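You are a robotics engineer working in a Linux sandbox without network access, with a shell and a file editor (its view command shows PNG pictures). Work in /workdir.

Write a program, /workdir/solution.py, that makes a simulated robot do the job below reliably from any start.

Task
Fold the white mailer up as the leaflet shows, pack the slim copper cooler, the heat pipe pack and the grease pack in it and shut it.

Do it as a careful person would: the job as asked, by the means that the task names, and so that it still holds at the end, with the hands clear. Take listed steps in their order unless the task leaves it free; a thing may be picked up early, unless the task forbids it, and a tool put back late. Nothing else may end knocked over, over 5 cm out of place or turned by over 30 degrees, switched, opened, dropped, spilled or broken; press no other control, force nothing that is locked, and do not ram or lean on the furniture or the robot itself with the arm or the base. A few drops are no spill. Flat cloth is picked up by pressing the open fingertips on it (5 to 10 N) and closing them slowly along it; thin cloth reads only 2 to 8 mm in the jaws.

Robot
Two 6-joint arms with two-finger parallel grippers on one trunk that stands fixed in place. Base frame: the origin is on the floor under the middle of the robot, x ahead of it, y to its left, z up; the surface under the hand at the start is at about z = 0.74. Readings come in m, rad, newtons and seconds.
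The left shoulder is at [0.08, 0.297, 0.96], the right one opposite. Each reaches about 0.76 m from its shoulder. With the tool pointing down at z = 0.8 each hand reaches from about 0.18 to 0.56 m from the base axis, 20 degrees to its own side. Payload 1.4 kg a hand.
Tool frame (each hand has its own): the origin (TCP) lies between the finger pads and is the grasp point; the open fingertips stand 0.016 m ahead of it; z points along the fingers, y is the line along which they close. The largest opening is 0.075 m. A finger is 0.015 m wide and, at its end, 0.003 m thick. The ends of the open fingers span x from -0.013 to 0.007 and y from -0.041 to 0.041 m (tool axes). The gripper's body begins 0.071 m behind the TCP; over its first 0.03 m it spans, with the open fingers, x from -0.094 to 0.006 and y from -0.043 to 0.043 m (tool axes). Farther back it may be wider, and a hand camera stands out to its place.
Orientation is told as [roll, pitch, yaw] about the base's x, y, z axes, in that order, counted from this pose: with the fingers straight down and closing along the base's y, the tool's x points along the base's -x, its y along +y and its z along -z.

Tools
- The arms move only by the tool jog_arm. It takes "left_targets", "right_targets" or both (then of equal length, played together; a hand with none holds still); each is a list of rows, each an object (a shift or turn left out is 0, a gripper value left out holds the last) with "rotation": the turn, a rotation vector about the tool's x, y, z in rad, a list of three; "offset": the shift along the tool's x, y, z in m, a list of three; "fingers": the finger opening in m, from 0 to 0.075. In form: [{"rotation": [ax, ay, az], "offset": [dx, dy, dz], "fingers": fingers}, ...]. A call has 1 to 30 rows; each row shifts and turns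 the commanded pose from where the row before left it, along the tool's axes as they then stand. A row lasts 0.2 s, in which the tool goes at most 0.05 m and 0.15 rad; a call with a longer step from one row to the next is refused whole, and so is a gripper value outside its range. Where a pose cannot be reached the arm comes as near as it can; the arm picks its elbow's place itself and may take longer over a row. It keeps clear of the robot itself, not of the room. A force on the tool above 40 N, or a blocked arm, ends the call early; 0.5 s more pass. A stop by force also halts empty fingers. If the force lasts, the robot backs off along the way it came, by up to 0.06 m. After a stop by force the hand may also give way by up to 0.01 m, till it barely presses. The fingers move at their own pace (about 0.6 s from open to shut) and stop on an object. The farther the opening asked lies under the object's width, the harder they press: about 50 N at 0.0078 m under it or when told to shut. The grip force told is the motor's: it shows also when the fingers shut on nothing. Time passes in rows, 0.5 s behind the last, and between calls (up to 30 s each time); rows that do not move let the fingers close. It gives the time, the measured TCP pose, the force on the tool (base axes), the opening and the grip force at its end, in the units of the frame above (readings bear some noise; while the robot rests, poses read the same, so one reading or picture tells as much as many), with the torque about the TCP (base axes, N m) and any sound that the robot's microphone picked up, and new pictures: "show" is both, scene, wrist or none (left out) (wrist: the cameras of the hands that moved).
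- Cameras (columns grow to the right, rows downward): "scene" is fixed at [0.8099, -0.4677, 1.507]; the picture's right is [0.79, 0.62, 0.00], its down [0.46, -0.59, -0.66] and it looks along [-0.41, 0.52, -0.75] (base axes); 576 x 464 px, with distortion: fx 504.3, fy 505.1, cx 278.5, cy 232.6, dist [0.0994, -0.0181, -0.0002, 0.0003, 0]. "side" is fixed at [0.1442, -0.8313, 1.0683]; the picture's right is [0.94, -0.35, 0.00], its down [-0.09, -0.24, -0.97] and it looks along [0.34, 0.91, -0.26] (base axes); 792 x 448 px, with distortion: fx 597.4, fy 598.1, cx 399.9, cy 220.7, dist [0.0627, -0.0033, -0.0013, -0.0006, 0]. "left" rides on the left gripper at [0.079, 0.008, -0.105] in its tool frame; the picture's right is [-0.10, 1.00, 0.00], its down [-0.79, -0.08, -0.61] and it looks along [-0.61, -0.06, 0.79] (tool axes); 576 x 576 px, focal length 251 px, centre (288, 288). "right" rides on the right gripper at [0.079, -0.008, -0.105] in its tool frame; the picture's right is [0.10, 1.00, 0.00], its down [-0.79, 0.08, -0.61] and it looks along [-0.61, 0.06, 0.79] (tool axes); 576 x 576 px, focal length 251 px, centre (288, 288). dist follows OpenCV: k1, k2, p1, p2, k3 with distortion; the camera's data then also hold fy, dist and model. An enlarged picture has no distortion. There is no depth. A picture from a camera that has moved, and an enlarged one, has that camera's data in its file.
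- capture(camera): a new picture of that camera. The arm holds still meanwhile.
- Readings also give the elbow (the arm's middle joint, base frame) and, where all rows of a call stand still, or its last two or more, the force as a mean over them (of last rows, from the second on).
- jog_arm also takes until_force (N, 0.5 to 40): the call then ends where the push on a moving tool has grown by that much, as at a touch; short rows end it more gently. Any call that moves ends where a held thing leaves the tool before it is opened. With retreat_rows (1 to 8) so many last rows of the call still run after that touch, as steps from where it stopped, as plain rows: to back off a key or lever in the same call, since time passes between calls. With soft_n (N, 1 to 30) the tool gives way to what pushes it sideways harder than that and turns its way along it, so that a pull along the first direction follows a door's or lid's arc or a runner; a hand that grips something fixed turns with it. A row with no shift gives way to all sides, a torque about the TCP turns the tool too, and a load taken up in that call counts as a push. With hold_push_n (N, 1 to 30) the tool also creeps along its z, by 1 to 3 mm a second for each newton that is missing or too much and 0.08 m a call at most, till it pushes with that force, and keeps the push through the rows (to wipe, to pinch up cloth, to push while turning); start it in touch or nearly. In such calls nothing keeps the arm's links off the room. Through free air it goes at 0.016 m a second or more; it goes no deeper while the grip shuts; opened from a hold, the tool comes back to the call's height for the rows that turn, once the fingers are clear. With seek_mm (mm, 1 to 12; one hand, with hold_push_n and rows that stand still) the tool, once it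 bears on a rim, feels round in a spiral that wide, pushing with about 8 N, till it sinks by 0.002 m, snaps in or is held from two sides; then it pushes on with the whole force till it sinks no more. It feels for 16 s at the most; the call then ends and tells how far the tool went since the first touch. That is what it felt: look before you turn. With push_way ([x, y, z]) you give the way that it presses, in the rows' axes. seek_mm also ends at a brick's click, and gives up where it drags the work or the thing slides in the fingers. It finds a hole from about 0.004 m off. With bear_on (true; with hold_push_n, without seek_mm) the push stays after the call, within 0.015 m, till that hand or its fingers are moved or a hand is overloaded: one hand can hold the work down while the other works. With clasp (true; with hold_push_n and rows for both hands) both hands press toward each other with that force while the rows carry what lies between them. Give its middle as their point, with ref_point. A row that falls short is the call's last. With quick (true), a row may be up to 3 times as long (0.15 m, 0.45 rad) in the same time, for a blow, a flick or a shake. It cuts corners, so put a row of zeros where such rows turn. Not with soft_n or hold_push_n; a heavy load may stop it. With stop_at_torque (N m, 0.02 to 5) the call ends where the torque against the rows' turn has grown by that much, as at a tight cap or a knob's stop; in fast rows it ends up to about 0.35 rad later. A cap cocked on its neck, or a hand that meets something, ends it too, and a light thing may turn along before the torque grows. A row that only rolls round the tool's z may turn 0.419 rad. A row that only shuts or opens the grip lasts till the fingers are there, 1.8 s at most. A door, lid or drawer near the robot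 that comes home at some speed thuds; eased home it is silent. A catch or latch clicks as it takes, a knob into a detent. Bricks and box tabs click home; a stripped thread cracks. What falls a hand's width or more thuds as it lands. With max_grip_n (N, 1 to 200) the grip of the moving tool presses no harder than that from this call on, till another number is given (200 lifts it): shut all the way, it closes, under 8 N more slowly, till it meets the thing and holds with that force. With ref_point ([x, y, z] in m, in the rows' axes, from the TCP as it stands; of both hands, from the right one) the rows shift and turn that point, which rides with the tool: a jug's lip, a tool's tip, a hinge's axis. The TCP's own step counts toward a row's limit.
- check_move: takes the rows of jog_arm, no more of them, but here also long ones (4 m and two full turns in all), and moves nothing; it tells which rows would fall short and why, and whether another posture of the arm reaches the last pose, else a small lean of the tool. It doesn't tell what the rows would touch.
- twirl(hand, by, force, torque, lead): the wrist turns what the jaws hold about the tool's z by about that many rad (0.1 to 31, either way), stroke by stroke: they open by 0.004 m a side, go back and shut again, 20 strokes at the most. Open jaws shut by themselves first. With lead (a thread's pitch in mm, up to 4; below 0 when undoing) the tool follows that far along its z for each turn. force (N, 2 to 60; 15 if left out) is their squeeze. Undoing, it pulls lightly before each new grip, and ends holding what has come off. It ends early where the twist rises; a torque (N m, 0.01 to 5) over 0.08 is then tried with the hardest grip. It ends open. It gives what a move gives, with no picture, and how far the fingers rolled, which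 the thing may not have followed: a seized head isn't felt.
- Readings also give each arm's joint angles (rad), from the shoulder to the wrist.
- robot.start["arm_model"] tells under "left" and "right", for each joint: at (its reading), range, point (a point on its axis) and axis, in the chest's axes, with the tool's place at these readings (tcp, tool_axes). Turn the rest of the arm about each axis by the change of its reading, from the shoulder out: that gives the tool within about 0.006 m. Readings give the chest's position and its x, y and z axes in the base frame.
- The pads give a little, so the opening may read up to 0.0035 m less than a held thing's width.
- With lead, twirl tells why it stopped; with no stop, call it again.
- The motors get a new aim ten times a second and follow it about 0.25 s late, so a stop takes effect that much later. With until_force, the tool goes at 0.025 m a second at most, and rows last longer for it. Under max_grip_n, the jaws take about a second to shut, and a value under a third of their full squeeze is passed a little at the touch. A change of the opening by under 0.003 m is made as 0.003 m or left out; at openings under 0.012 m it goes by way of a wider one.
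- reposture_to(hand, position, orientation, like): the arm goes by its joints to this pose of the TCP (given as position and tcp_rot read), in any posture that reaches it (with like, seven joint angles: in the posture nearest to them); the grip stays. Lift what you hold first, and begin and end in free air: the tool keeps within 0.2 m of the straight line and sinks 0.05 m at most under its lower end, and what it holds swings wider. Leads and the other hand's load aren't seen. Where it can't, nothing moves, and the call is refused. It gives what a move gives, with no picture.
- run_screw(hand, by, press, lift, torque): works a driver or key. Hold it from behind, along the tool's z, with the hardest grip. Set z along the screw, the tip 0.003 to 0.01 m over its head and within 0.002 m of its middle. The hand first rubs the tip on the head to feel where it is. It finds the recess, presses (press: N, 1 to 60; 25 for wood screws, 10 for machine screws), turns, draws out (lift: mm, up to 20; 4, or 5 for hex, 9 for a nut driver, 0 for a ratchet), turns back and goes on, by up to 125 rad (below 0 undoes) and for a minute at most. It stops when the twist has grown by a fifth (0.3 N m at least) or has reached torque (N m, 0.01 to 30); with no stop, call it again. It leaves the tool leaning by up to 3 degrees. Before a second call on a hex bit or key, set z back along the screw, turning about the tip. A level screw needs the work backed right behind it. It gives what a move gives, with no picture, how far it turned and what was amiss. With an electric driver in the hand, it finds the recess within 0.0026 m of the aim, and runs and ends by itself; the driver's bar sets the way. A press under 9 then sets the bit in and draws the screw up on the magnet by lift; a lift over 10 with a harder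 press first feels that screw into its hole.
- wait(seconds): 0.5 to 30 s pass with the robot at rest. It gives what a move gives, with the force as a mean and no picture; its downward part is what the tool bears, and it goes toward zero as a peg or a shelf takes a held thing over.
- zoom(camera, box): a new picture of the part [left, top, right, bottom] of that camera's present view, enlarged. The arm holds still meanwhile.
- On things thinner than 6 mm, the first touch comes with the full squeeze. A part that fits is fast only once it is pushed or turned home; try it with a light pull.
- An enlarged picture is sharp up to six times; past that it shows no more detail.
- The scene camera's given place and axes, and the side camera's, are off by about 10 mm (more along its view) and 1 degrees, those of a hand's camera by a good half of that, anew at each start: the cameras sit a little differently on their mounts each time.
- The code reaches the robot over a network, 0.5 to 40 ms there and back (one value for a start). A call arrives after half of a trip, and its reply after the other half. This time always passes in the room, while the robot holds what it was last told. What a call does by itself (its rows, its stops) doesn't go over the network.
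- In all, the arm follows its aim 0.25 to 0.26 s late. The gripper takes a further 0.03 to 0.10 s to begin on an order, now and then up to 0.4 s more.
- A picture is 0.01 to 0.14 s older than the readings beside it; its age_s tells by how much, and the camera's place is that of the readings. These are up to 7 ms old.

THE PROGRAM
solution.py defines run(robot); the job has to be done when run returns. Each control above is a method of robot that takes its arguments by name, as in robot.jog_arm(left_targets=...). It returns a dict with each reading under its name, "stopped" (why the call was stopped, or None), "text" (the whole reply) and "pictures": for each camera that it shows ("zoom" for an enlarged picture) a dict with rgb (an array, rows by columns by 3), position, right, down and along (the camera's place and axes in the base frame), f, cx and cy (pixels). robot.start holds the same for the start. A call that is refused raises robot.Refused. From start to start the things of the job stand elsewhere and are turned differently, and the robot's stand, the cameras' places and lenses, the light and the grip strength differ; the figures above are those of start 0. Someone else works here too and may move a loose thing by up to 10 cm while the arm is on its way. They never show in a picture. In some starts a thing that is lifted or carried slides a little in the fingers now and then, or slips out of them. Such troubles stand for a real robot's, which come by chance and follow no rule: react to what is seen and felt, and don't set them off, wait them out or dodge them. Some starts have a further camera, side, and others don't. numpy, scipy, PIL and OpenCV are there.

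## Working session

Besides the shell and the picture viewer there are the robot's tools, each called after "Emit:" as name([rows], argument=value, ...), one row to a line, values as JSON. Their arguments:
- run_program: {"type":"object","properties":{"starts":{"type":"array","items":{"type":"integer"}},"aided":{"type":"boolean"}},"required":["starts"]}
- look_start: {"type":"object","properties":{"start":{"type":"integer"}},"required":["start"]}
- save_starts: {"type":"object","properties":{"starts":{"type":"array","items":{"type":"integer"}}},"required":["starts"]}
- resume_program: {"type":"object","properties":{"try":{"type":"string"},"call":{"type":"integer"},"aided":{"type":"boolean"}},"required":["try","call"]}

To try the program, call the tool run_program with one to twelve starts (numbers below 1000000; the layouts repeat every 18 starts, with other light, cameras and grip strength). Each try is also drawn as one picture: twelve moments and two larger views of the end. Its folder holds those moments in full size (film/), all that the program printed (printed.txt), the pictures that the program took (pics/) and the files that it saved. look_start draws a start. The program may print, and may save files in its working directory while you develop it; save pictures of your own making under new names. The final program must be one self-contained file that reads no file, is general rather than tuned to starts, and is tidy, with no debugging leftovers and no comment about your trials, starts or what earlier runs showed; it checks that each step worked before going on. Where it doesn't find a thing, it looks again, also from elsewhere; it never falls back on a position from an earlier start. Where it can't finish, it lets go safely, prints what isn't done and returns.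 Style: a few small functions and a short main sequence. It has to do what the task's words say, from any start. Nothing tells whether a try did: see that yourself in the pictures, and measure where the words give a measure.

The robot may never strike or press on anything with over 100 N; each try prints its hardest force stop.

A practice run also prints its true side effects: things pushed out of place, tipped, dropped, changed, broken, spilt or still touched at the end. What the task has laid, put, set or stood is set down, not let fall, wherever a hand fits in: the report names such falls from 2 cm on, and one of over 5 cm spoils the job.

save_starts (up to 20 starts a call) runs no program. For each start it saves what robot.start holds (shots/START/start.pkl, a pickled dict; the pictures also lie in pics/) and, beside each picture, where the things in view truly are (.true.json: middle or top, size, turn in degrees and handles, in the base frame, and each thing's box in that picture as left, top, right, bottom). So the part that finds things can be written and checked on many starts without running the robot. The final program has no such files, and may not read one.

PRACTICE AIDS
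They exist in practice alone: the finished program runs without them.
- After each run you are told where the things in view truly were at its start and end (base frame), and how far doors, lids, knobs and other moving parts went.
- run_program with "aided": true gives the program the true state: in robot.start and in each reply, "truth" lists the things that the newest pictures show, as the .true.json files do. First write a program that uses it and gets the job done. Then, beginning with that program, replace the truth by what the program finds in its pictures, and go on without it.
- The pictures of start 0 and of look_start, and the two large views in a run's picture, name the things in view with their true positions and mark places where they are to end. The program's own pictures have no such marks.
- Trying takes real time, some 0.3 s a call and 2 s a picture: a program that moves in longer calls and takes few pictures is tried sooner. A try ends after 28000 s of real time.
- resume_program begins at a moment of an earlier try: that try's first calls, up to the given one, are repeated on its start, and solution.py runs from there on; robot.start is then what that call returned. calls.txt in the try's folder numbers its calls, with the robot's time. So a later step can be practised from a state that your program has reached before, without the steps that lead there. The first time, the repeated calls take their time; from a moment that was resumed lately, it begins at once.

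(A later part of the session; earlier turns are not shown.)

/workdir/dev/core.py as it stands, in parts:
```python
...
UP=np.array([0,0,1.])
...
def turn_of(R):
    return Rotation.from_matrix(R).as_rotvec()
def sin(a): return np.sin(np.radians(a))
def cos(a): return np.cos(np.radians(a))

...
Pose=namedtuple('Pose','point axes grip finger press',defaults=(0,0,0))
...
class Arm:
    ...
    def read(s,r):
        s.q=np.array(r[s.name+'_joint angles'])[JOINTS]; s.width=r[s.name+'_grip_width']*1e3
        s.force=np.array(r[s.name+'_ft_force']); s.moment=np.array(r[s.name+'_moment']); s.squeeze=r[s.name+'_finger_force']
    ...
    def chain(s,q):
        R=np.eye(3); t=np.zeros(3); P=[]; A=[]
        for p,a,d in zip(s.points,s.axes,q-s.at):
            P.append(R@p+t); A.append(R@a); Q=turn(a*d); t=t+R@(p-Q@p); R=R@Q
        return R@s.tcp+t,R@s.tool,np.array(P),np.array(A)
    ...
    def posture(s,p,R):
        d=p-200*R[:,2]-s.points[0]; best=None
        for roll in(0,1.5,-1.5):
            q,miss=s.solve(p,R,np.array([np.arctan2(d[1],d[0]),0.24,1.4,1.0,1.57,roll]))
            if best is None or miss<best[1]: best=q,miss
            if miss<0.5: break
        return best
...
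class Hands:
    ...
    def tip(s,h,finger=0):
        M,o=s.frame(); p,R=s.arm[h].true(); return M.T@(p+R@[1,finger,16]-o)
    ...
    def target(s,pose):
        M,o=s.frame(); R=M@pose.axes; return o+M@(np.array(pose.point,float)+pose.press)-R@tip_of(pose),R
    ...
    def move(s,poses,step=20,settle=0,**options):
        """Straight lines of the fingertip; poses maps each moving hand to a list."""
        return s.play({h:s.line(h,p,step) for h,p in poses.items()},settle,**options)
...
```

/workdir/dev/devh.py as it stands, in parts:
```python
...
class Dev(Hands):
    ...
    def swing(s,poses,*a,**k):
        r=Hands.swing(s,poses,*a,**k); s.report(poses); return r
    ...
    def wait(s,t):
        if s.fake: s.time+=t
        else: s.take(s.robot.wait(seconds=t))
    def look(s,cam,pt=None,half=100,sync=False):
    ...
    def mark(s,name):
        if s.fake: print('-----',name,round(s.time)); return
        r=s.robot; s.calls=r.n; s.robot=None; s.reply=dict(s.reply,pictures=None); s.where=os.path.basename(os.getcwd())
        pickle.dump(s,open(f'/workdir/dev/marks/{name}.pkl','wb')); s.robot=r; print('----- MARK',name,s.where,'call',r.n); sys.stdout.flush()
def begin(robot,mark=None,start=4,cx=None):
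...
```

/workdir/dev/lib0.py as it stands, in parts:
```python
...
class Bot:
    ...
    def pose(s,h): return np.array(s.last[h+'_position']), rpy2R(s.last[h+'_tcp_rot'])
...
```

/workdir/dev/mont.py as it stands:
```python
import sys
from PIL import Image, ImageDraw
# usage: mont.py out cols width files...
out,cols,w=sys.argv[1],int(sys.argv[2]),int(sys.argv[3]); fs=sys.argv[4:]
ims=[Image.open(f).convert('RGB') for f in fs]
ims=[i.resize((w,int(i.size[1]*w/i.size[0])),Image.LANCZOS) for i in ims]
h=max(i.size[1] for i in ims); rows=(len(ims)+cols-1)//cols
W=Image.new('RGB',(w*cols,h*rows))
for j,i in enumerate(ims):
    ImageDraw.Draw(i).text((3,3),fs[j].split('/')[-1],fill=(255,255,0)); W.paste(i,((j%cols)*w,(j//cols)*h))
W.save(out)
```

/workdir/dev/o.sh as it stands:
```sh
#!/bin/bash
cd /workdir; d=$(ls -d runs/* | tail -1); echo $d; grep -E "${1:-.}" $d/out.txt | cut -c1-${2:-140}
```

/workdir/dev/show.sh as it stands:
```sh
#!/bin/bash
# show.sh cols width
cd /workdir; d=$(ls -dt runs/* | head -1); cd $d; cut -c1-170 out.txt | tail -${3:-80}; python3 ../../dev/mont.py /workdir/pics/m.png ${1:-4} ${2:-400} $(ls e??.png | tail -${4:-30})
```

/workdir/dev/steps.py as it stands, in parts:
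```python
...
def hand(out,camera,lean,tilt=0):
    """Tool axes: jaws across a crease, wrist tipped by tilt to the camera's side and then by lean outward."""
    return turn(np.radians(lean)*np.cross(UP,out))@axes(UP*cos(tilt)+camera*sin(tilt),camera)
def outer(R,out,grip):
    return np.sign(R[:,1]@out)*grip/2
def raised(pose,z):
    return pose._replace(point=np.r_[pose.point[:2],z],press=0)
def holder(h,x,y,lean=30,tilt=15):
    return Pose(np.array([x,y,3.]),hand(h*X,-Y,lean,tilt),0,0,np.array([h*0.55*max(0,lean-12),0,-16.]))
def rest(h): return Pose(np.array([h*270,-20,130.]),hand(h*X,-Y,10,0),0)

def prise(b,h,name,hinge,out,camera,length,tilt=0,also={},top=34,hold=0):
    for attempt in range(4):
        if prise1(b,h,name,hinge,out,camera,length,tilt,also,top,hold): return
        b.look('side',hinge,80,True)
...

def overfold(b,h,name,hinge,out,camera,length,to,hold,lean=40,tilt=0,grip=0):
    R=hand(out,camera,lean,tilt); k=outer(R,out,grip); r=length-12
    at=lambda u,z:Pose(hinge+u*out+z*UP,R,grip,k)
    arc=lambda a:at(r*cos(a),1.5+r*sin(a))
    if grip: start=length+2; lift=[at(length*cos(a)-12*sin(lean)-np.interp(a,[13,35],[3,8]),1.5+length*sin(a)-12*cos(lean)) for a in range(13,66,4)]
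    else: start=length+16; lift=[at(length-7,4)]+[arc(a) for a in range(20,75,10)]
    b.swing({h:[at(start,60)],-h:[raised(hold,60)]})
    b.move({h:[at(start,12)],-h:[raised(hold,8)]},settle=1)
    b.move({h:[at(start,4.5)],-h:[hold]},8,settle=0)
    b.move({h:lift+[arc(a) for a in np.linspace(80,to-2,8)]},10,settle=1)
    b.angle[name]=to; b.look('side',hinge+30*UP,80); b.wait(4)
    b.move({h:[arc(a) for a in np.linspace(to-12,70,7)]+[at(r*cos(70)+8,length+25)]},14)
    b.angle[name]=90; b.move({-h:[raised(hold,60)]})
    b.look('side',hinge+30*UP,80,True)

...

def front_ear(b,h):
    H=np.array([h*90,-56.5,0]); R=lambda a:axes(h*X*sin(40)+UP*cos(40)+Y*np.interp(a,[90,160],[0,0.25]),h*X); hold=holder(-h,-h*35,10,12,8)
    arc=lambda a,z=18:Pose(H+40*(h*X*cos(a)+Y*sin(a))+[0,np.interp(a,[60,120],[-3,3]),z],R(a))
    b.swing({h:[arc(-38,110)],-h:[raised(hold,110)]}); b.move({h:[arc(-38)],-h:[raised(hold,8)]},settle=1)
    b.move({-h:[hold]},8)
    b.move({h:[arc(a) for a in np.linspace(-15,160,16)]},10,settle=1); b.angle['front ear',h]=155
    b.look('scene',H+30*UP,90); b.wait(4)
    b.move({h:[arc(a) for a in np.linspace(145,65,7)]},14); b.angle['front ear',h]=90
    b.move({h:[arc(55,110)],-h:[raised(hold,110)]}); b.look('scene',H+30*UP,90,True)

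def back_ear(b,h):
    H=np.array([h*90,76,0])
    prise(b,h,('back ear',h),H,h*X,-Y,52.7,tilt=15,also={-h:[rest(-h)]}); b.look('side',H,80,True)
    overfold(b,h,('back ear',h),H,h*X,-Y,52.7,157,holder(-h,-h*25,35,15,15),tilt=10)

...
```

```bash
cd /workdir; cat > solution.py <<'E'
import sys; sys.path.insert(0,'/workdir/dev')
from devh import *; from steps import *
def ok(b,h,pose):
    a=b.arm[h]; q,miss=a.posture(*b.target(pose)); p0,R0=a.chain(a.aim)[:2]; p,R=a.chain(q)[:2]
    t=b.robot.check_move(**{a.name+'_targets':[{'offset':(R0.T@(p-p0)/1e3).tolist(),'rotation':turn_of(R0.T@R).tolist(),'fingers':pose.grip/1e3}]})['text']
    return 'every row' in t
def run(robot):
    b=begin(robot,'fp'); b.swing({-1:[rest(-1)]}); print(b.place)
    for grip in (75,30,0):
      for tilt in (0,10,20,28):
        out=[]
        for lean in (10,20,30,40):
            R=hand(-Y,X,lean,tilt); lo,hi=-160,-40
            for i in range(6):
                m=(lo+hi)/2
                if ok(b,1,Pose(np.array([45,m,4]),R,grip,outer(R,-Y,grip))): hi=m
                else: lo=m
            out.append(round(b.place[0]+hi))
        print(grip,tilt,out)
E
```

```text
(no output)
```

Emit:
resume_program(try="033_start4", call=151, aided=false)

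```text
start 4: the program ran to its end; ended at 149 s after 290 calls; force stops 0; side effects: none; picture: runs/036_start4/film.png
truly, at the start (base frame, m): white mailer middle [0.359, 0.013, 0.741], turned -90.0 degrees; slim copper cooler middle [0.464, 0.322, 0.748], turned 128.0 degrees; white mailer inside top [0.363, 0.013, 0.743], turned -90.0 degrees; heat pipe pack middle [0.448, -0.297, 0.748], turned -32.0 degrees; grease pack middle [0.633, 0.233, 0.748], turned -173.0 degrees; white mailer right outer wall middle [0.358, -0.115, 0.741], turned to -0.0 degrees (shut 90.0, open 0.0); white mailer right front ear middle [0.269, -0.101, 0.741], turned to -0.0 degrees (shut 90.0, open 0.0); white mailer right wall top middle [0.358, -0.152, 0.741], turned to 0.0 degrees (shut 90.0, open 0.0); white mailer right inner wall middle [0.358, -0.189, 0.741], turned to 0.0 degrees (shut 90.0, open 0.0); white mailer right back ear middle [0.448, -0.103, 0.741], turned to 0.0 degrees (shut 90.0, open 0.0); white mailer front wall middle [0.269, 0.014, 0.741], turned to 0.0 degrees (shut 90.0, open 0.0); white mailer back wall middle [0.45, 0.012, 0.741], turned to -0.0 degrees (shut 90.0, open 0.0); white mailer right lid wing middle [0.538, -0.096, 0.741], turned to 0.0 degrees (shut 90.0, open 0.0); white mailer left front ear middle [0.271, 0.129, 0.741], turned to -0.0 degrees (shut 90.0, open 0.0); white mailer lid middle [0.539, 0.011, 0.741], turned to -0.0 degrees (shut 90.0, open 0.0); white mailer left outer wall middle [0.361, 0.14, 0.741], turned to -0.0 degrees (shut 90.0, open 0.0)
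truly, at the end (base frame, m): white mailer middle [0.358, 0.016, 0.742], turned -91.0 degrees; slim copper cooler middle [0.464, 0.322, 0.748], turned 128.0 degrees; white mailer inside top [0.362, 0.016, 0.743], turned -91.0 degrees; heat pipe pack middle [0.448, -0.297, 0.748], turned -32.0 degrees; grease pack middle [0.633, 0.233, 0.748], turned -173.0 degrees; white mailer right front ear middle [0.267, -0.097, 0.75], turned to 0.0 degrees (shut 90.0, open 0.0); white mailer front wall middle [0.269, 0.018, 0.75], turned to 15.4 degrees (shut 90.0, open 0.0); white mailer right outer wall middle [0.355, -0.111, 0.742], turned to 0.1 degrees (shut 90.0, open 0.0); white mailer right wall top middle [0.354, -0.149, 0.742], turned to -1.1 degrees (shut 90.0, open 0.0); white mailer left inner wall middle [0.362, 0.217, 0.747], turned to 9.7 degrees (shut 90.0, open 0.0); white mailer right inner wall middle [0.354, -0.185, 0.746], turned to 8.2 degrees (shut 90.0, open 0.0); white mailer right back ear middle [0.445, -0.075, 0.767], turned to 91.7 degrees (shut 90.0, open 0.0); white mailer left wall top middle [0.361, 0.181, 0.742], turned to -0.9 degrees (shut 90.0, open 0.0); white mailer left front ear middle [0.272, 0.133, 0.75], turned to 0.1 degrees (shut 90.0, open 0.0); white mailer back wall middle [0.448, 0.014, 0.742], turned to -0.0 degrees (shut 90.0, open 0.0); white mailer left outer wall middle [0.361, 0.144, 0.742], turned to 0.1 degrees (shut 90.0, open 0.0)
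truly, parts that move: white mailer right outer wall turns from 90 (shut) to 0 (open) degrees: -0 at the start, -0 to 0.1 on the way, 0.1 at the end; white mailer right front ear turns from 90 (shut) to 0 (open) degrees: -0 at the start, -0 to -0 on the way, 0 at the end; white mailer right wall top turns from 90 (shut) to 0 (open) degrees: 0 at the start, -1.1 to 0 on the way, -1.1 at the end; white mailer right inner wall turns from 90 (shut) to 0 (open) degrees: 0 at the start, 0 to 8.2 on the way, 8.2 at the end; white mailer right back ear turns from 90 (shut) to 0 (open) degrees: 0 at the start, 0 to 91.7 on the way, 91.7 at the end; white mailer front wall turns from 90 (shut) to 0 (open) degrees: 0 at the start, 0 to 15.4 on the way, 15.4 at the end; white mailer back wall turns from 90 (shut) to 0 (open) degrees: -0 at the start, -0 to -0 on the way, -0 at the end; white mailer right lid wing turns from 90 (shut) to 0 (open) degrees: 0 at the start, 0 to 0 on the way, 0 at the end
```

```bash
cd /workdir; dev/o.sh
```

```text
runs/036_start4
L [-270.  -20.  130.] e [-1.2 -4.5  0.1] F [ 1. -6. -2.] w 0.0/45 t 148
[358.   16.   -1.6]
75 0 [206, 219, 232, 243]
75 10 [206, 222, 237, 250]
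75 20 [207, 224, 241, 258]
75 28 [207, 226, 245, 262]
30 0 [228, 239, 250, 271]
30 10 [228, 243, 256, 271]
30 20 [230, 247, 262, 275]
30 28 [230, 249, 264, 279]
0 0 [243, 254, 264, 294]
0 10 [243, 258, 269, 292]
0 20 [245, 260, 275, 290]
0 28 [245, 262, 279, 294]
```

```bash
cd /workdir; python3 - <<'E'
s=open('dev/steps.py').read()
i=s.index("def overfold"); j=s.index("def front_ear")
s=s[:i]+'''def overfold(b,h,name,at,to,hold,view):
    """at(angle, gap): the pusher's pose behind the panel at that angle."""
    start=at(0); 
    b.swing({h:[raised(start,60)],-h:[raised(hold,60)]})
    b.move({h:[raised(start,12)],-h:[raised(hold,8)]},settle=1)
    b.move({h:[start],-h:[hold]},8)
    b.move({h:[at(a) for a in [*range(13,60,5),*np.linspace(65,to-2,9)]]},10,settle=1)
    b.angle[name]=to; b.look('side',view+30*UP,80); b.wait(4)
    b.move({h:[at(a) for a in np.linspace(to-12,70,7)]+[raised(at(62),95)]},14)
    b.angle[name]=90; b.move({-h:[raised(hold,60)]})
    b.look('side',view+30*UP,80,True)

def front_wall(b):
    H=np.array([70,-56.5,0])
    prise(b,1,'front',H,-Y,X,67.5,also={-1:[rest(-1)]},top=38,hold=4); b.look('side',H,80,True); b.mark('fp')
    front_over(b)
def front_over(b):
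    H=np.array([45,-56.5,0])
    def at(a):
        lean=np.interp(a,[13,45],[15,24]); R=hand(-Y,X,lean,np.interp(a,[13,100],[18,28]))
        u,z=(69.5,4.5) if a==0 else (67.5*cos(a)-12*sin(lean)-np.interp(a,[13,35],[3,7]),1.5+67.5*sin(a)-12*cos(lean)) if a<66 else (55.5*cos(a),1.5+55.5*sin(a))
        return Pose(H-u*Y+z*UP,R,75,outer(R,-Y,75))
    overfold(b,1,'front',at,152,holder(-1,-20,45,28,5),H)

'''+s[j:]
s=s.replace("""    overfold(b,h,('back ear',h),H,h*X,-Y,52.7,157,holder(-h,-h*25,35,15,15),tilt=10)""","""    R=hand(h*X,-Y,40,10); at=lambda a:Pose(H+h*X*(68.7 if a==0 else 45.7 if a<15 else 40.7*cos(a))+UP*(3.5 if a<15 else 1.5+40.7*sin(a)),R)
    overfold(b,h,('back ear',h),at,157,holder(-h,-h*25,35,15,15),H)""")
open('dev/steps.py','w').write(s)
E
```

```text
(no output)
```

```bash
cd /workdir; cat > solution.py <<'E'
import sys; sys.path.insert(0,'/workdir/dev')
from devh import *; from steps import *
def run(robot):
    b=begin(robot,'fp')
    front_over(b); b.mark('fw')
    if b.now['front']>70: front_ear(b,1); b.mark('fe1'); front_ear(b,-1); b.mark('fe2')
E
```

```text
(no output)
```

Emit:
resume_program(try="033_start4", call=151, aided=true)

```text
start 4: the program ran to its end; ended at 169 s after 19 calls; force stops 0; side effects: none; picture: runs/037_start4/film.png
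truly, at the start (base frame, m): white mailer middle [0.359, 0.013, 0.741], turned -90.0 degrees; slim copper cooler middle [0.464, 0.322, 0.748], turned 128.0 degrees; white mailer inside top [0.363, 0.013, 0.743], turned -90.0 degrees; heat pipe pack middle [0.448, -0.297, 0.748], turned -32.0 degrees; grease pack middle [0.633, 0.233, 0.748], turned -173.0 degrees; white mailer right outer wall middle [0.358, -0.115, 0.741], turned to -0.0 degrees (shut 90.0, open 0.0); white mailer right front ear middle [0.269, -0.101, 0.741], turned to -0.0 degrees (shut 90.0, open 0.0); white mailer right wall top middle [0.358, -0.152, 0.741], turned to 0.0 degrees (shut 90.0, open 0.0); white mailer right inner wall middle [0.358, -0.189, 0.741], turned to 0.0 degrees (shut 90.0, open 0.0); white mailer right back ear middle [0.448, -0.103, 0.741], turned to 0.0 degrees (shut 90.0, open 0.0); white mailer front wall middle [0.269, 0.014, 0.741], turned to 0.0 degrees (shut 90.0, open 0.0); white mailer back wall middle [0.45, 0.012, 0.741], turned to -0.0 degrees (shut 90.0, open 0.0); white mailer right lid wing middle [0.538, -0.096, 0.741], turned to 0.0 degrees (shut 90.0, open 0.0); white mailer left front ear middle [0.271, 0.129, 0.741], turned to -0.0 degrees (shut 90.0, open 0.0); white mailer lid middle [0.539, 0.011, 0.741], turned to -0.0 degrees (shut 90.0, open 0.0); white mailer left outer wall middle [0.361, 0.14, 0.741], turned to -0.0 degrees (shut 90.0, open 0.0)
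truly, at the end (base frame, m): white mailer middle [0.423, 0.019, 0.742], turned -78.0 degrees; slim copper cooler middle [0.464, 0.322, 0.748], turned 128.0 degrees; white mailer inside top [0.427, 0.02, 0.743], turned -78.0 degrees; heat pipe pack middle [0.448, -0.297, 0.748], turned -32.0 degrees; grease pack middle [0.633, 0.233, 0.748], turned -173.0 degrees; white mailer front wall middle [0.336, 0.001, 0.751], turned to 16.3 degrees (shut 90.0, open 0.0); white mailer left outer wall middle [0.397, 0.144, 0.742], turned to 0.2 degrees (shut 90.0, open 0.0); white mailer left front ear middle [0.314, 0.114, 0.751], turned to 0.1 degrees (shut 90.0, open 0.0); white mailer left back ear middle [0.492, 0.125, 0.767], turned to 91.4 degrees (shut 90.0, open 0.0); white mailer back wall middle [0.512, 0.038, 0.742], turned to -0.0 degrees (shut 90.0, open 0.0); white mailer right front ear middle [0.361, -0.111, 0.751], turned to 0.0 degrees (shut 90.0, open 0.0); white mailer left wall top middle [0.39, 0.181, 0.742], turned to -0.8 degrees (shut 90.0, open 0.0); white mailer right back ear middle [0.529, -0.05, 0.767], turned to 91.7 degrees (shut 90.0, open 0.0); white mailer right outer wall middle [0.449, -0.105, 0.742], turned to 0.1 degrees (shut 90.0, open 0.0); white mailer left inner wall middle [0.382, 0.216, 0.747], turned to 9.7 degrees (shut 90.0, open 0.0); white mailer right wall top middle [0.457, -0.142, 0.742], turned to -1.0 degrees (shut 90.0, open 0.0)
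truly, parts that move: white mailer right outer wall turns from 90 (shut) to 0 (open) degrees: -0 at the start, -0 to 0.1 on the way, 0.1 at the end; white mailer right front ear turns from 90 (shut) to 0 (open) degrees: -0 at the start, -0 to -0 on the way, 0 at the end; white mailer right wall top turns from 90 (shut) to 0 (open) degrees: 0 at the start, -1.1 to 0 on the way, -1 at the end; white mailer right inner wall turns from 90 (shut) to 0 (open) degrees: 0 at the start, 0 to 8.2 on the way, 8.2 at the end; white mailer right back ear turns from 90 (shut) to 0 (open) degrees: 0 at the start, 0 to 91.7 on the way, 91.7 at the end; white mailer front wall turns from 90 (shut) to 0 (open) degrees: 0 at the start, 0 to 32.6 on the way, 16.3 at the end; white mailer back wall turns from 90 (shut) to 0 (open) degrees: -0 at the start, -0 to -0 on the way, -0 at the end; white mailer right lid wing turns from 90 (shut) to 0 (open) degrees: 0 at the start, 0 to 0 on the way, 0 at the end
```

```bash
cd /workdir; dev/show.sh 3 500 45
```

```text
R [  45. -126.   60.] e [ 2.2 -1.8 -1.3] F [-6.  5. -1.] w 74.5/0 t 149
L [-20.  45.  60.] e [ 3.  -3.6  0.2] F [-3. -7.  1.] w 0.0/45 t 149
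R [  45. -126.   12.] e [ 3.2 -0.9 -1.9] F [ 4. -3.  2.] w 74.5/0 t 151
L [-20.  45.   8.] e [ 0.8 -5.2 -2.2] F [-3. -8.  3.] w 0.0/45 t 151
R [  45. -126.    4.] e [ 3.1 -2.8 -1.9] F [-1.  0.  4.] w 74.5/0 t 153
L [-20.  45.   3.] e [-0.9 -4.9 -0.7] F [-1. -1. 10.] w 0.0/44 t 153
R [45. -8. 29.] e [ 16.  -23.1 -14. ] F [  6. -10.   0.] w 75.0/3 t 160
  >> e01 F=29 be+=92 be-=91 t+=-1 t-=-1 | ([0.423, 0.02, 0.741], -79.0, 0)
R [ 45. -76.  95.] e [1.  0.3 0.1] F [ 1.  2. -5.] w 74.5/0 t 167
L [-20.  45.  60.] e [-1.4 -2.8 -2.8] F [-1. -0. -5.] w 0.0/44 t 169
  >> e02 F=16 be+=92 be-=91 i-=10 t+=-1 t-=-1 | ([0.423, 0.019, 0.742], -78.0, 0)
----- MARK fw 037_start4 call 170
```

```bash
cd /workdir; grep -A3 -B3 "be+=15[0-9]" runs/028_start4/out.txt | cut -c1-150; python3 dev/mont.py pics/m.png 2 700 runs/037_start4/e01.png runs/033_start4/e01.png
```

```text
R [159.  76.   4.] e [ 2.5 -3.1 -1.5] F [ 0. -2.  4.] w 0.0/44 t 25
L [-25.  35. -13.] e [ 3.7 -0.5 15.4] F [-3. -3. 15.] w 0.0/44 t 25
R [53. 76. 19.] e [ 0.8 -0.  -0.9] F [ 3. -7.  4.] w 0.0/44 t 30
  >> e03 be+=158 | ([0.359, 0.025, 0.741], -89.0, 0)
R [112.  76.  78.] e [ 0.1 -0.9 -3.4] F [-2. -0. -5.] w 0.0/45 t 38
L [-25.  35.  60.] e [ 1.4 -2.2 -1.9] F [-2.  1. -4.] w 0.0/44 t 39
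  >> e04 be+=92 | ([0.359, 0.025, 0.741], -89.0, 0)
```

View /workdir/pics/m.png

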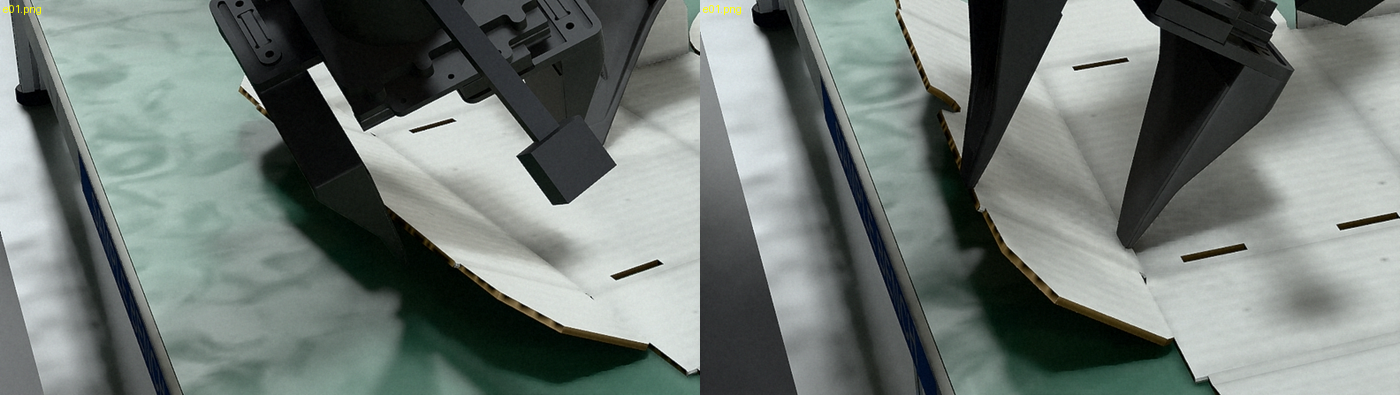

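```bash
cd /workdir; cat > solution.py <<'E'
import sys; sys.path.insert(0,'/workdir/dev')
from devh import *; from steps import *
def run(robot):
    b=begin(robot,'fp')
    R=hand(X,-Y,0,0); R=hand(-Y,X,0,0)
    b.swing({1:[Pose(np.array([40,-112,50.]),R,75,outer(R,-Y,75))]})
    R=hand(-Y,X,8,0)
    for z in (14,10,6,2,30):
        b.move({1:[Pose(np.array([40,-115,z]),R,75,outer(R,-Y,75))]},8,settle=1); b.look('side',np.array([0,0,0]),150)
    H=np.array([55,-56.5,0])
    def at(a):
        lean=np.interp(a,[13,45],[15,24]); R=hand(-Y,X,lean,np.interp(a,[13,100],[18,28]))
        u,z=(69.5,4.5) if a==0 else (67.5*cos(a)-12*sin(lean)-np.interp(a,[13,35],[3,7]),1.5+67.5*sin(a)-12*cos(lean)) if a<66 else (55.5*cos(a),1.5+55.5*sin(a))
        return Pose(H-u*Y+z*UP,R,75,outer(R,-Y,75))
    hold=holder(-1,-20,15,22,5); hold=hold._replace(press=hold.press*1.6); start=at(0); h=1
    b.swing({h:[raised(start,60)],-h:[raised(hold,60)]})
    b.move({h:[raised(start,12)],-h:[raised(hold,8)]},settle=1)
    b.move({h:[start],-h:[hold]},8)
    for a in (15,22,30,38,46,55,70,90):
        b.move({h:[at(a)]},8); b.look('side',H+np.array([0,0,30]),90)
E
```

```text
(no output)
```

Emit:
resume_program(try="033_start4", call=151, aided=true)

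```text
start 4: the program ran to its end; ended at 176 s after 59 calls; force stops 0; side effects: parcel is still touched; picture: runs/038_start4/film.png
truly, at the start (base frame, m): white mailer middle [0.359, 0.013, 0.741], turned -90.0 degrees; slim copper cooler middle [0.464, 0.322, 0.748], turned 128.0 degrees; white mailer inside top [0.363, 0.013, 0.743], turned -90.0 degrees; heat pipe pack middle [0.448, -0.297, 0.748], turned -32.0 degrees; grease pack middle [0.633, 0.233, 0.748], turned -173.0 degrees; white mailer right outer wall middle [0.358, -0.115, 0.741], turned to -0.0 degrees (shut 90.0, open 0.0); white mailer right front ear middle [0.269, -0.101, 0.741], turned to -0.0 degrees (shut 90.0, open 0.0); white mailer right wall top middle [0.358, -0.152, 0.741], turned to 0.0 degrees (shut 90.0, open 0.0); white mailer right inner wall middle [0.358, -0.189, 0.741], turned to 0.0 degrees (shut 90.0, open 0.0); white mailer right back ear middle [0.448, -0.103, 0.741], turned to 0.0 degrees (shut 90.0, open 0.0); white mailer front wall middle [0.269, 0.014, 0.741], turned to 0.0 degrees (shut 90.0, open 0.0); white mailer back wall middle [0.45, 0.012, 0.741], turned to -0.0 degrees (shut 90.0, open 0.0); white mailer right lid wing middle [0.538, -0.096, 0.741], turned to 0.0 degrees (shut 90.0, open 0.0); white mailer left front ear middle [0.271, 0.129, 0.741], turned to -0.0 degrees (shut 90.0, open 0.0); white mailer lid middle [0.539, 0.011, 0.741], turned to -0.0 degrees (shut 90.0, open 0.0); white mailer left outer wall middle [0.361, 0.14, 0.741], turned to -0.0 degrees (shut 90.0, open 0.0)
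truly, at the end (base frame, m): white mailer middle [0.374, 0.008, 0.741], turned -88.0 degrees; slim copper cooler middle [0.464, 0.322, 0.748], turned 128.0 degrees; white mailer inside top [0.378, 0.009, 0.743], turned -88.0 degrees; heat pipe pack middle [0.448, -0.297, 0.748], turned -32.0 degrees; grease pack middle [0.633, 0.233, 0.748], turned -173.0 degrees; white mailer back wall middle [0.464, 0.012, 0.741], turned to -0.0 degrees (shut 90.0, open 0.0); white mailer front wall middle [0.285, 0.005, 0.751], turned to 16.3 degrees (shut 90.0, open 0.0); white mailer left back ear middle [0.459, 0.101, 0.767], turned to 91.4 degrees (shut 90.0, open 0.0); white mailer left outer wall middle [0.369, 0.136, 0.742], turned to 0.1 degrees (shut 90.0, open 0.0); white mailer right front ear middle [0.29, -0.11, 0.751], turned to 0.0 degrees (shut 90.0, open 0.0); white mailer right outer wall middle [0.378, -0.119, 0.742], turned to 0.1 degrees (shut 90.0, open 0.0); white mailer left front ear middle [0.282, 0.12, 0.751], turned to 0.1 degrees (shut 90.0, open 0.0); white mailer left wall top middle [0.367, 0.173, 0.742], turned to -0.8 degrees (shut 90.0, open 0.0); white mailer right back ear middle [0.466, -0.077, 0.767], turned to 91.7 degrees (shut 90.0, open 0.0); white mailer right wall top middle [0.38, -0.156, 0.742], turned to -1.1 degrees (shut 90.0, open 0.0); white mailer lid middle [0.553, 0.015, 0.742], turned to 0.0 degrees (shut 90.0, open 0.0)
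truly, parts that move: white mailer right outer wall turns from 90 (shut) to 0 (open) degrees: -0 at the start, -0 to 0.1 on the way, 0.1 at the end; white mailer right front ear turns from 90 (shut) to 0 (open) degrees: -0 at the start, -0 to -0 on the way, 0 at the end; white mailer right wall top turns from 90 (shut) to 0 (open) degrees: 0 at the start, -1.1 to 0 on the way, -1.1 at the end; white mailer right inner wall turns from 90 (shut) to 0 (open) degrees: 0 at the start, 0 to 8.3 on the way, 8.3 at the end; white mailer right back ear turns from 90 (shut) to 0 (open) degrees: 0 at the start, 0 to 91.7 on the way, 91.7 at the end; white mailer front wall turns from 90 (shut) to 0 (open) degrees: 0 at the start, 0 to 28 on the way, 16.3 at the end; white mailer back wall turns from 90 (shut) to 0 (open) degrees: -0 at the start, -0.4 to -0 on the way, -0 at the end; white mailer right lid wing turns from 90 (shut) to 0 (open) degrees: 0 at the start, 0 to 0 on the way, 0 at the end
```

```bash
cd /workdir; dev/show.sh 4 400 45 8 | sed 's/be[+-]=9. //g; s/[it][+-]=-\?[0-9]* //g'
```

```text
R [  40. -112.   50.] e [ 2.1 -2.6 -3.1] F [-7.  5. -2.] w 74.5/0 t 148
R [  40 -115   14] e [ 1.8  0.6 -0.9] F [ 0.  0. -3.] w 74.5/0 t 151
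  >> e01 F=9 | ([0.362, 0.014, 0.742], -94.0, 1)
R [  40 -115   10] e [ 2.7 -1.  -1. ] F [ 6. -4.  3.] w 74.5/0 t 153
  >> e02 F=9 | ([0.362, 0.014, 0.745], -94.0, 4)
R [  40 -115    6] e [ 2.1 -1.  -0.5] F [ 7. -2.  3.] w 74.5/0 t 155
  >> e03 F=9 | ([0.362, 0.014, 0.749], -94.0, 8)
R [  40 -115    2] e [ 3.1 -0.4  1. ] F [ 7. -4.  6.] w 74.5/0 t 156
  >> e04 F=9 | ([0.362, 0.014, 0.751], -94.0, 9)
R [  40 -115   30] e [ 1.9  0.4 -0.1] F [ 1.  1. -4.] w 74.5/0 t 159
  >> e05 F=13 | ([0.363, 0.014, 0.742], -94.0, 0)
R [  55. -126.   60.] e [ 2.4 -2.1 -3. ] F [-6.  1. -2.] w 74.5/0 t 161
L [-20.  15.  60.] e [ 0.3 -3.8  0.7] F [-4. -6.  1.] w 0.0/44 t 161
R [  55. -126.   12.] e [ 1.8 -0.7 -1.2] F [-1.  0. -4.] w 74.5/0 t 164
L [-20.  15.   8.] e [-0.2 -3.1 -0.9] F [-3. -7.  2.] w 0.0/44 t 164
R [  55. -126.    4.] e [ 2.7 -3.2 -2.1] F [-0. -0.  4.] w 74.5/0 t 165
L [-20.  15.   3.] e [ 0.1 -1.9 -1.9] F [-2. -1. 16.] w 0.0/45 t 165
R [  55. -115.    7.] e [ 3.  -4.6 -2.3] F [ 4. -5.  3.] w 74.7/1 t 166
  >> e06 F=13 | ([0.362, 0.014, 0.741], -94.0, 0)
R [  55. -111.   15.] e [ 4.6 -6.1 -4.5] F [-6.  1. -3.] w 74.7/0 t 168
  >> e07 F=18 | ([0.363, 0.014, 0.741], -93.0, 0)
R [  55. -105.   24.] e [ 6.6 -7.  -5.1] F [-7.  3. -3.] w 74.7/0 t 169
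  >> e08 F=23 | ([0.365, 0.013, 0.741], -93.0, 0)
R [ 55. -98.  32.] e [  9.2 -10.3  -8. ] F [-7.  1. -4.] w 74.7/1 t 170
  >> e09 F=26 | ([0.366, 0.012, 0.741], -92.0, 0)
R [ 55. -92.  39.] e [ 12.  -12.2  -9.3] F [-6.  2. -4.] w 74.7/0 t 171
  >> e10 F=28 | ([0.369, 0.01, 0.741], -90.0, 0)
R [ 55. -83.  46.] e [ 7.  -8.8 -5.4] F [-0. -0. -5.] w 74.5/0 t 173
  >> e11 F=16 | ([0.374, 0.009, 0.741], -88.0, 0)
R [ 55. -75.  54.] e [ 7.7 -4.3 -4.1] F [-2. -1. -5.] w 74.5/0 t 174
  >> e12 F=16 | ([0.374, 0.008, 0.741], -88.0, 0)
R [ 55. -56.  57.] e [ 3.9 -1.6 -2.3] F [ 4. -6.  2.] w 74.5/0 t 176
  >> e13 F=16 | ([0.374, 0.008, 0.741], -88.0, 0)
```

```bash
cd /workdir; cat > solution.py <<'E'
import sys; sys.path.insert(0,'/workdir/dev')
from devh import *; from steps import *
def run(robot):
    b=begin(robot,'fp',cx=358)
    if b.fake: b.angle['back ear',1]=b.angle['back ear',-1]=92
    H=np.array([55,-56.5,0])
    def at(a):
        lean=np.interp(a,[13,45],[15,28]); R=hand(-Y,X,lean,np.interp(a,[13,100],[18,28]))
        u,z=(69.5,4.5) if a==0 else (67.5*cos(a)-14*sin(lean)-np.interp(a,[13,35],[4,14]),max(4.5,1.5+67.5*sin(a)-14*cos(lean))) if a<66 else (53*cos(a+12),1.5+53*sin(a+12))
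        return Pose(H-u*Y+z*UP,R,75,outer(R,-Y,75))
    hold=holder(-1,-22,18,22,3); hold=hold._replace(press=hold.press*2.6); start=at(0); h=1
    b.swing({h:[raised(start,60)],-h:[raised(hold,60)]})
    b.move({h:[raised(start,12)],-h:[raised(hold,8)]},settle=1)
    b.move({h:[start],-h:[hold]},8)
    for a in (15,22,30,38,46,55,70,90,110,125,138):
        b.angle['front']=a+10*(a>60); b.move({h:[at(a)]},8); b.look('side',H+np.array([0,0,30]),90)
    print(b.tip(-1))
E
python3 -c "
from solution import *
run(None)" | grep -E "ARM|UNR|BEAM"
```

```text
R [  55. -126.   60.] q [59, 10, 132, 12, 93, -32] ARM:30
L [-22.  18.  60.] q [30, 33, 104, 26, 73, 34] ARM:30
R [  55. -126.   12.] q [59, 19, 136, -1, 93, -32] ARM:31
L [-22.  18.   8.] q [30, 40, 106, 16, 73, 34] ARM:31
R [  55. -126.    4.] q [59, 20, 136, -3, 93, -32] BEAM:9(rail)
```

Emit:
resume_program(try="033_start4", call=151, aided=true)

```text
start 4: the program ran to its end; ended at 168 s after 41 calls; force stops 0; side effects: parcel is still touched; parcel front is still touched; picture: runs/039_start4/film.png
truly, at the start (base frame, m): white mailer middle [0.359, 0.013, 0.741], turned -90.0 degrees; slim copper cooler middle [0.464, 0.322, 0.748], turned 128.0 degrees; white mailer inside top [0.363, 0.013, 0.743], turned -90.0 degrees; heat pipe pack middle [0.448, -0.297, 0.748], turned -32.0 degrees; grease pack middle [0.633, 0.233, 0.748], turned -173.0 degrees; white mailer right outer wall middle [0.358, -0.115, 0.741], turned to -0.0 degrees (shut 90.0, open 0.0); white mailer right front ear middle [0.269, -0.101, 0.741], turned to -0.0 degrees (shut 90.0, open 0.0); white mailer right wall top middle [0.358, -0.152, 0.741], turned to 0.0 degrees (shut 90.0, open 0.0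); white mailer right inner wall middle [0.358, -0.189, 0.741], turned to 0.0 degrees (shut 90.0, open 0.0); white mailer right back ear middle [0.448, -0.103, 0.741], turned to 0.0 degrees (shut 90.0, open 0.0); white mailer front wall middle [0.269, 0.014, 0.741], turned to 0.0 degrees (shut 90.0, open 0.0); white mailer back wall middle [0.45, 0.012, 0.741], turned to -0.0 degrees (shut 90.0, open 0.0); white mailer right lid wing middle [0.538, -0.096, 0.741], turned to 0.0 degrees (shut 90.0, open 0.0); white mailer left front ear middle [0.271, 0.129, 0.741], turned to -0.0 degrees (shut 90.0, open 0.0); white mailer lid middle [0.539, 0.011, 0.741], turned to -0.0 degrees (shut 90.0, open 0.0); white mailer left outer wall middle [0.361, 0.14, 0.741], turned to -0.0 degrees (shut 90.0, open 0.0)
truly, at the end (base frame, m): white mailer middle [0.393, 0.007, 0.741], turned -78.0 degrees; slim copper cooler middle [0.464, 0.322, 0.748], turned 128.0 degrees; white mailer inside top [0.397, 0.008, 0.743], turned -78.0 degrees; heat pipe pack middle [0.448, -0.297, 0.748], turned -32.0 degrees; grease pack middle [0.633, 0.233, 0.748], turned -173.0 degrees; white mailer front wall middle [0.306, -0.011, 0.753], turned to 19.3 degrees (shut 90.0, open 0.0); white mailer right front ear middle [0.332, -0.124, 0.752], turned to 0.0 degrees (shut 90.0, open 0.0); white mailer back wall middle [0.482, 0.026, 0.742], turned to 0.0 degrees (shut 90.0, open 0.0); white mailer left back ear middle [0.461, 0.113, 0.767], turned to 91.3 degrees (shut 90.0, open 0.0); white mailer left outer wall middle [0.366, 0.132, 0.742], turned to 0.1 degrees (shut 90.0, open 0.0); white mailer right outer wall middle [0.42, -0.118, 0.742], turned to 0.1 degrees (shut 90.0, open 0.0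); white mailer left front ear middle [0.283, 0.101, 0.752], turned to 0.1 degrees (shut 90.0, open 0.0); white mailer right back ear middle [0.499, -0.062, 0.767], turned to 91.6 degrees (shut 90.0, open 0.0); white mailer left wall top middle [0.358, 0.168, 0.742], turned to -0.7 degrees (shut 90.0, open 0.0); white mailer right wall top middle [0.427, -0.154, 0.742], turned to -0.9 degrees (shut 90.0, open 0.0); white mailer lid middle [0.568, 0.045, 0.742], turned to -0.0 degrees (shut 90.0, open 0.0)
truly, parts that move: white mailer right outer wall turns from 90 (shut) to 0 (open) degrees: -0 at the start, -0 to 0.1 on the way, 0.1 at the end; white mailer right front ear turns from 90 (shut) to 0 (open) degrees: -0 at the start, -0 to -0 on the way, 0 at the end; white mailer right wall top turns from 90 (shut) to 0 (open) degrees: 0 at the start, -1.1 to 0 on the way, -0.9 at the end; white mailer right inner wall turns from 90 (shut) to 0 (open) degrees: 0 at the start, 0 to 8.2 on the way, 8.2 at the end; white mailer right back ear turns from 90 (shut) to 0 (open) degrees: 0 at the start, 0 to 91.7 on the way, 91.6 at the end; white mailer front wall turns from 90 (shut) to 0 (open) degrees: 0 at the start, 0 to 40 on the way, 19.3 at the end; white mailer back wall turns from 90 (shut) to 0 (open) degrees: -0 at the start, -0 to -0 on the way, 0 at the end; white mailer right lid wing turns from 90 (shut) to 0 (open) degrees: 0 at the start, 0 to 0 on the way, 0 at the end
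```

```bash
cd /workdir; dev/show.sh 4 400 45 12 | sed 's/be[+-]=9. //g; s/[it][+-]=-\?[0-9]* //g'
```

```text
R [  55. -126.   60.] e [ 2.1 -1.4 -0.8] F [-6.  5. -1.] w 74.5/0 t 149
L [-22.  18.  60.] e [ 2.5 -3.8 -0.1] F [-4. -7.  1.] w 0.0/45 t 149
R [  55. -126.   12.] e [ 4.2 -1.4 -2.4] F [ 4. -3.  2.] w 74.5/0 t 152
L [-22.  18.   8.] e [ 1.3 -3.4 -1.1] F [-3. -7.  4.] w 0.0/45 t 152
R [  55. -126.    4.] e [ 3.2 -2.8 -1.6] F [-1.  0.  4.] w 74.5/0 t 154
L [-22.  18.   3.] e [ 1.9 -3.3 -3.6] F [-5. -3. 22.] w 0.0/44 t 154
R [  55. -113.    6.] e [ 3.9 -5.4 -3.1] F [ 5. -6.  3.] w 74.7/0 t 155
  >> e01 F=15 | ([0.358, 0.016, 0.741], -91.0, 0)
R [  55. -107.   14.] e [ 3.9 -9.3 -5.1] F [-6.  1. -3.] w 74.7/1 t 156
  >> e02 F=20 | ([0.358, 0.016, 0.741], -91.0, 0)
R [ 55. -98.  22.] e [  8.4 -11.9  -7. ] F [-6.  2. -5.] w 74.7/2 t 157
  >> e03 F=24 | ([0.361, 0.014, 0.741], -90.0, 0)
R [ 55. -90.  30.] e [ 10.7 -14.3  -9.5] F [-6.  3. -5.] w 74.7/1 t 159
  >> e04 F=28 | ([0.364, 0.013, 0.741], -89.0, 0)
R [ 55. -83.  38.] e [ 13.9 -16.3 -12.9] F [-5.  2. -5.] w 74.9/1 t 160
  >> e05 F=31 | ([0.366, 0.011, 0.741], -88.0, 0)
R [ 55. -75.  44.] e [ 16.5 -16.9 -13.7] F [-1. -3. -8.] w 74.7/1 t 161
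  >> e06 F=35 | ([0.369, 0.01, 0.741], -87.0, 0)
R [ 55. -64.  54.] e [ 19.7 -20.7 -17.7] F [-1. -2. -9.] w 74.9/2 t 163
  >> e07 F=40 | ([0.372, 0.009, 0.741], -85.0, 0)
R [ 55. -45.  53.] e [ 22.4 -29.9 -20. ] F [ 6. -9.  2.] w 74.9/2 t 164
  >> e08 F=39 | ([0.379, 0.007, 0.741], -82.0, 0)
R [ 55. -28.  46.] e [ 24.4 -36.  -21.9] F [  7. -11.   4.] w 74.9/2 t 166
  >> e09 F=39 | ([0.385, 0.006, 0.741], -80.0, 0)
R [ 55. -18.  38.] e [ 26.8 -48.3 -25.3] F [  8. -14.   5.] w 75.0/2 t 167
  >> e10 F=28 | ([0.389, 0.006, 0.741], -79.0, 0)
R [ 55. -11.  28.] e [ 29.8 -54.5 -25.7] F [  9. -14.   8.] w 75.0/2 t 168
  >> e11 F=19 | ([0.393, 0.007, 0.741], -78.0, 0)
[-14.   42.    0.4]
```

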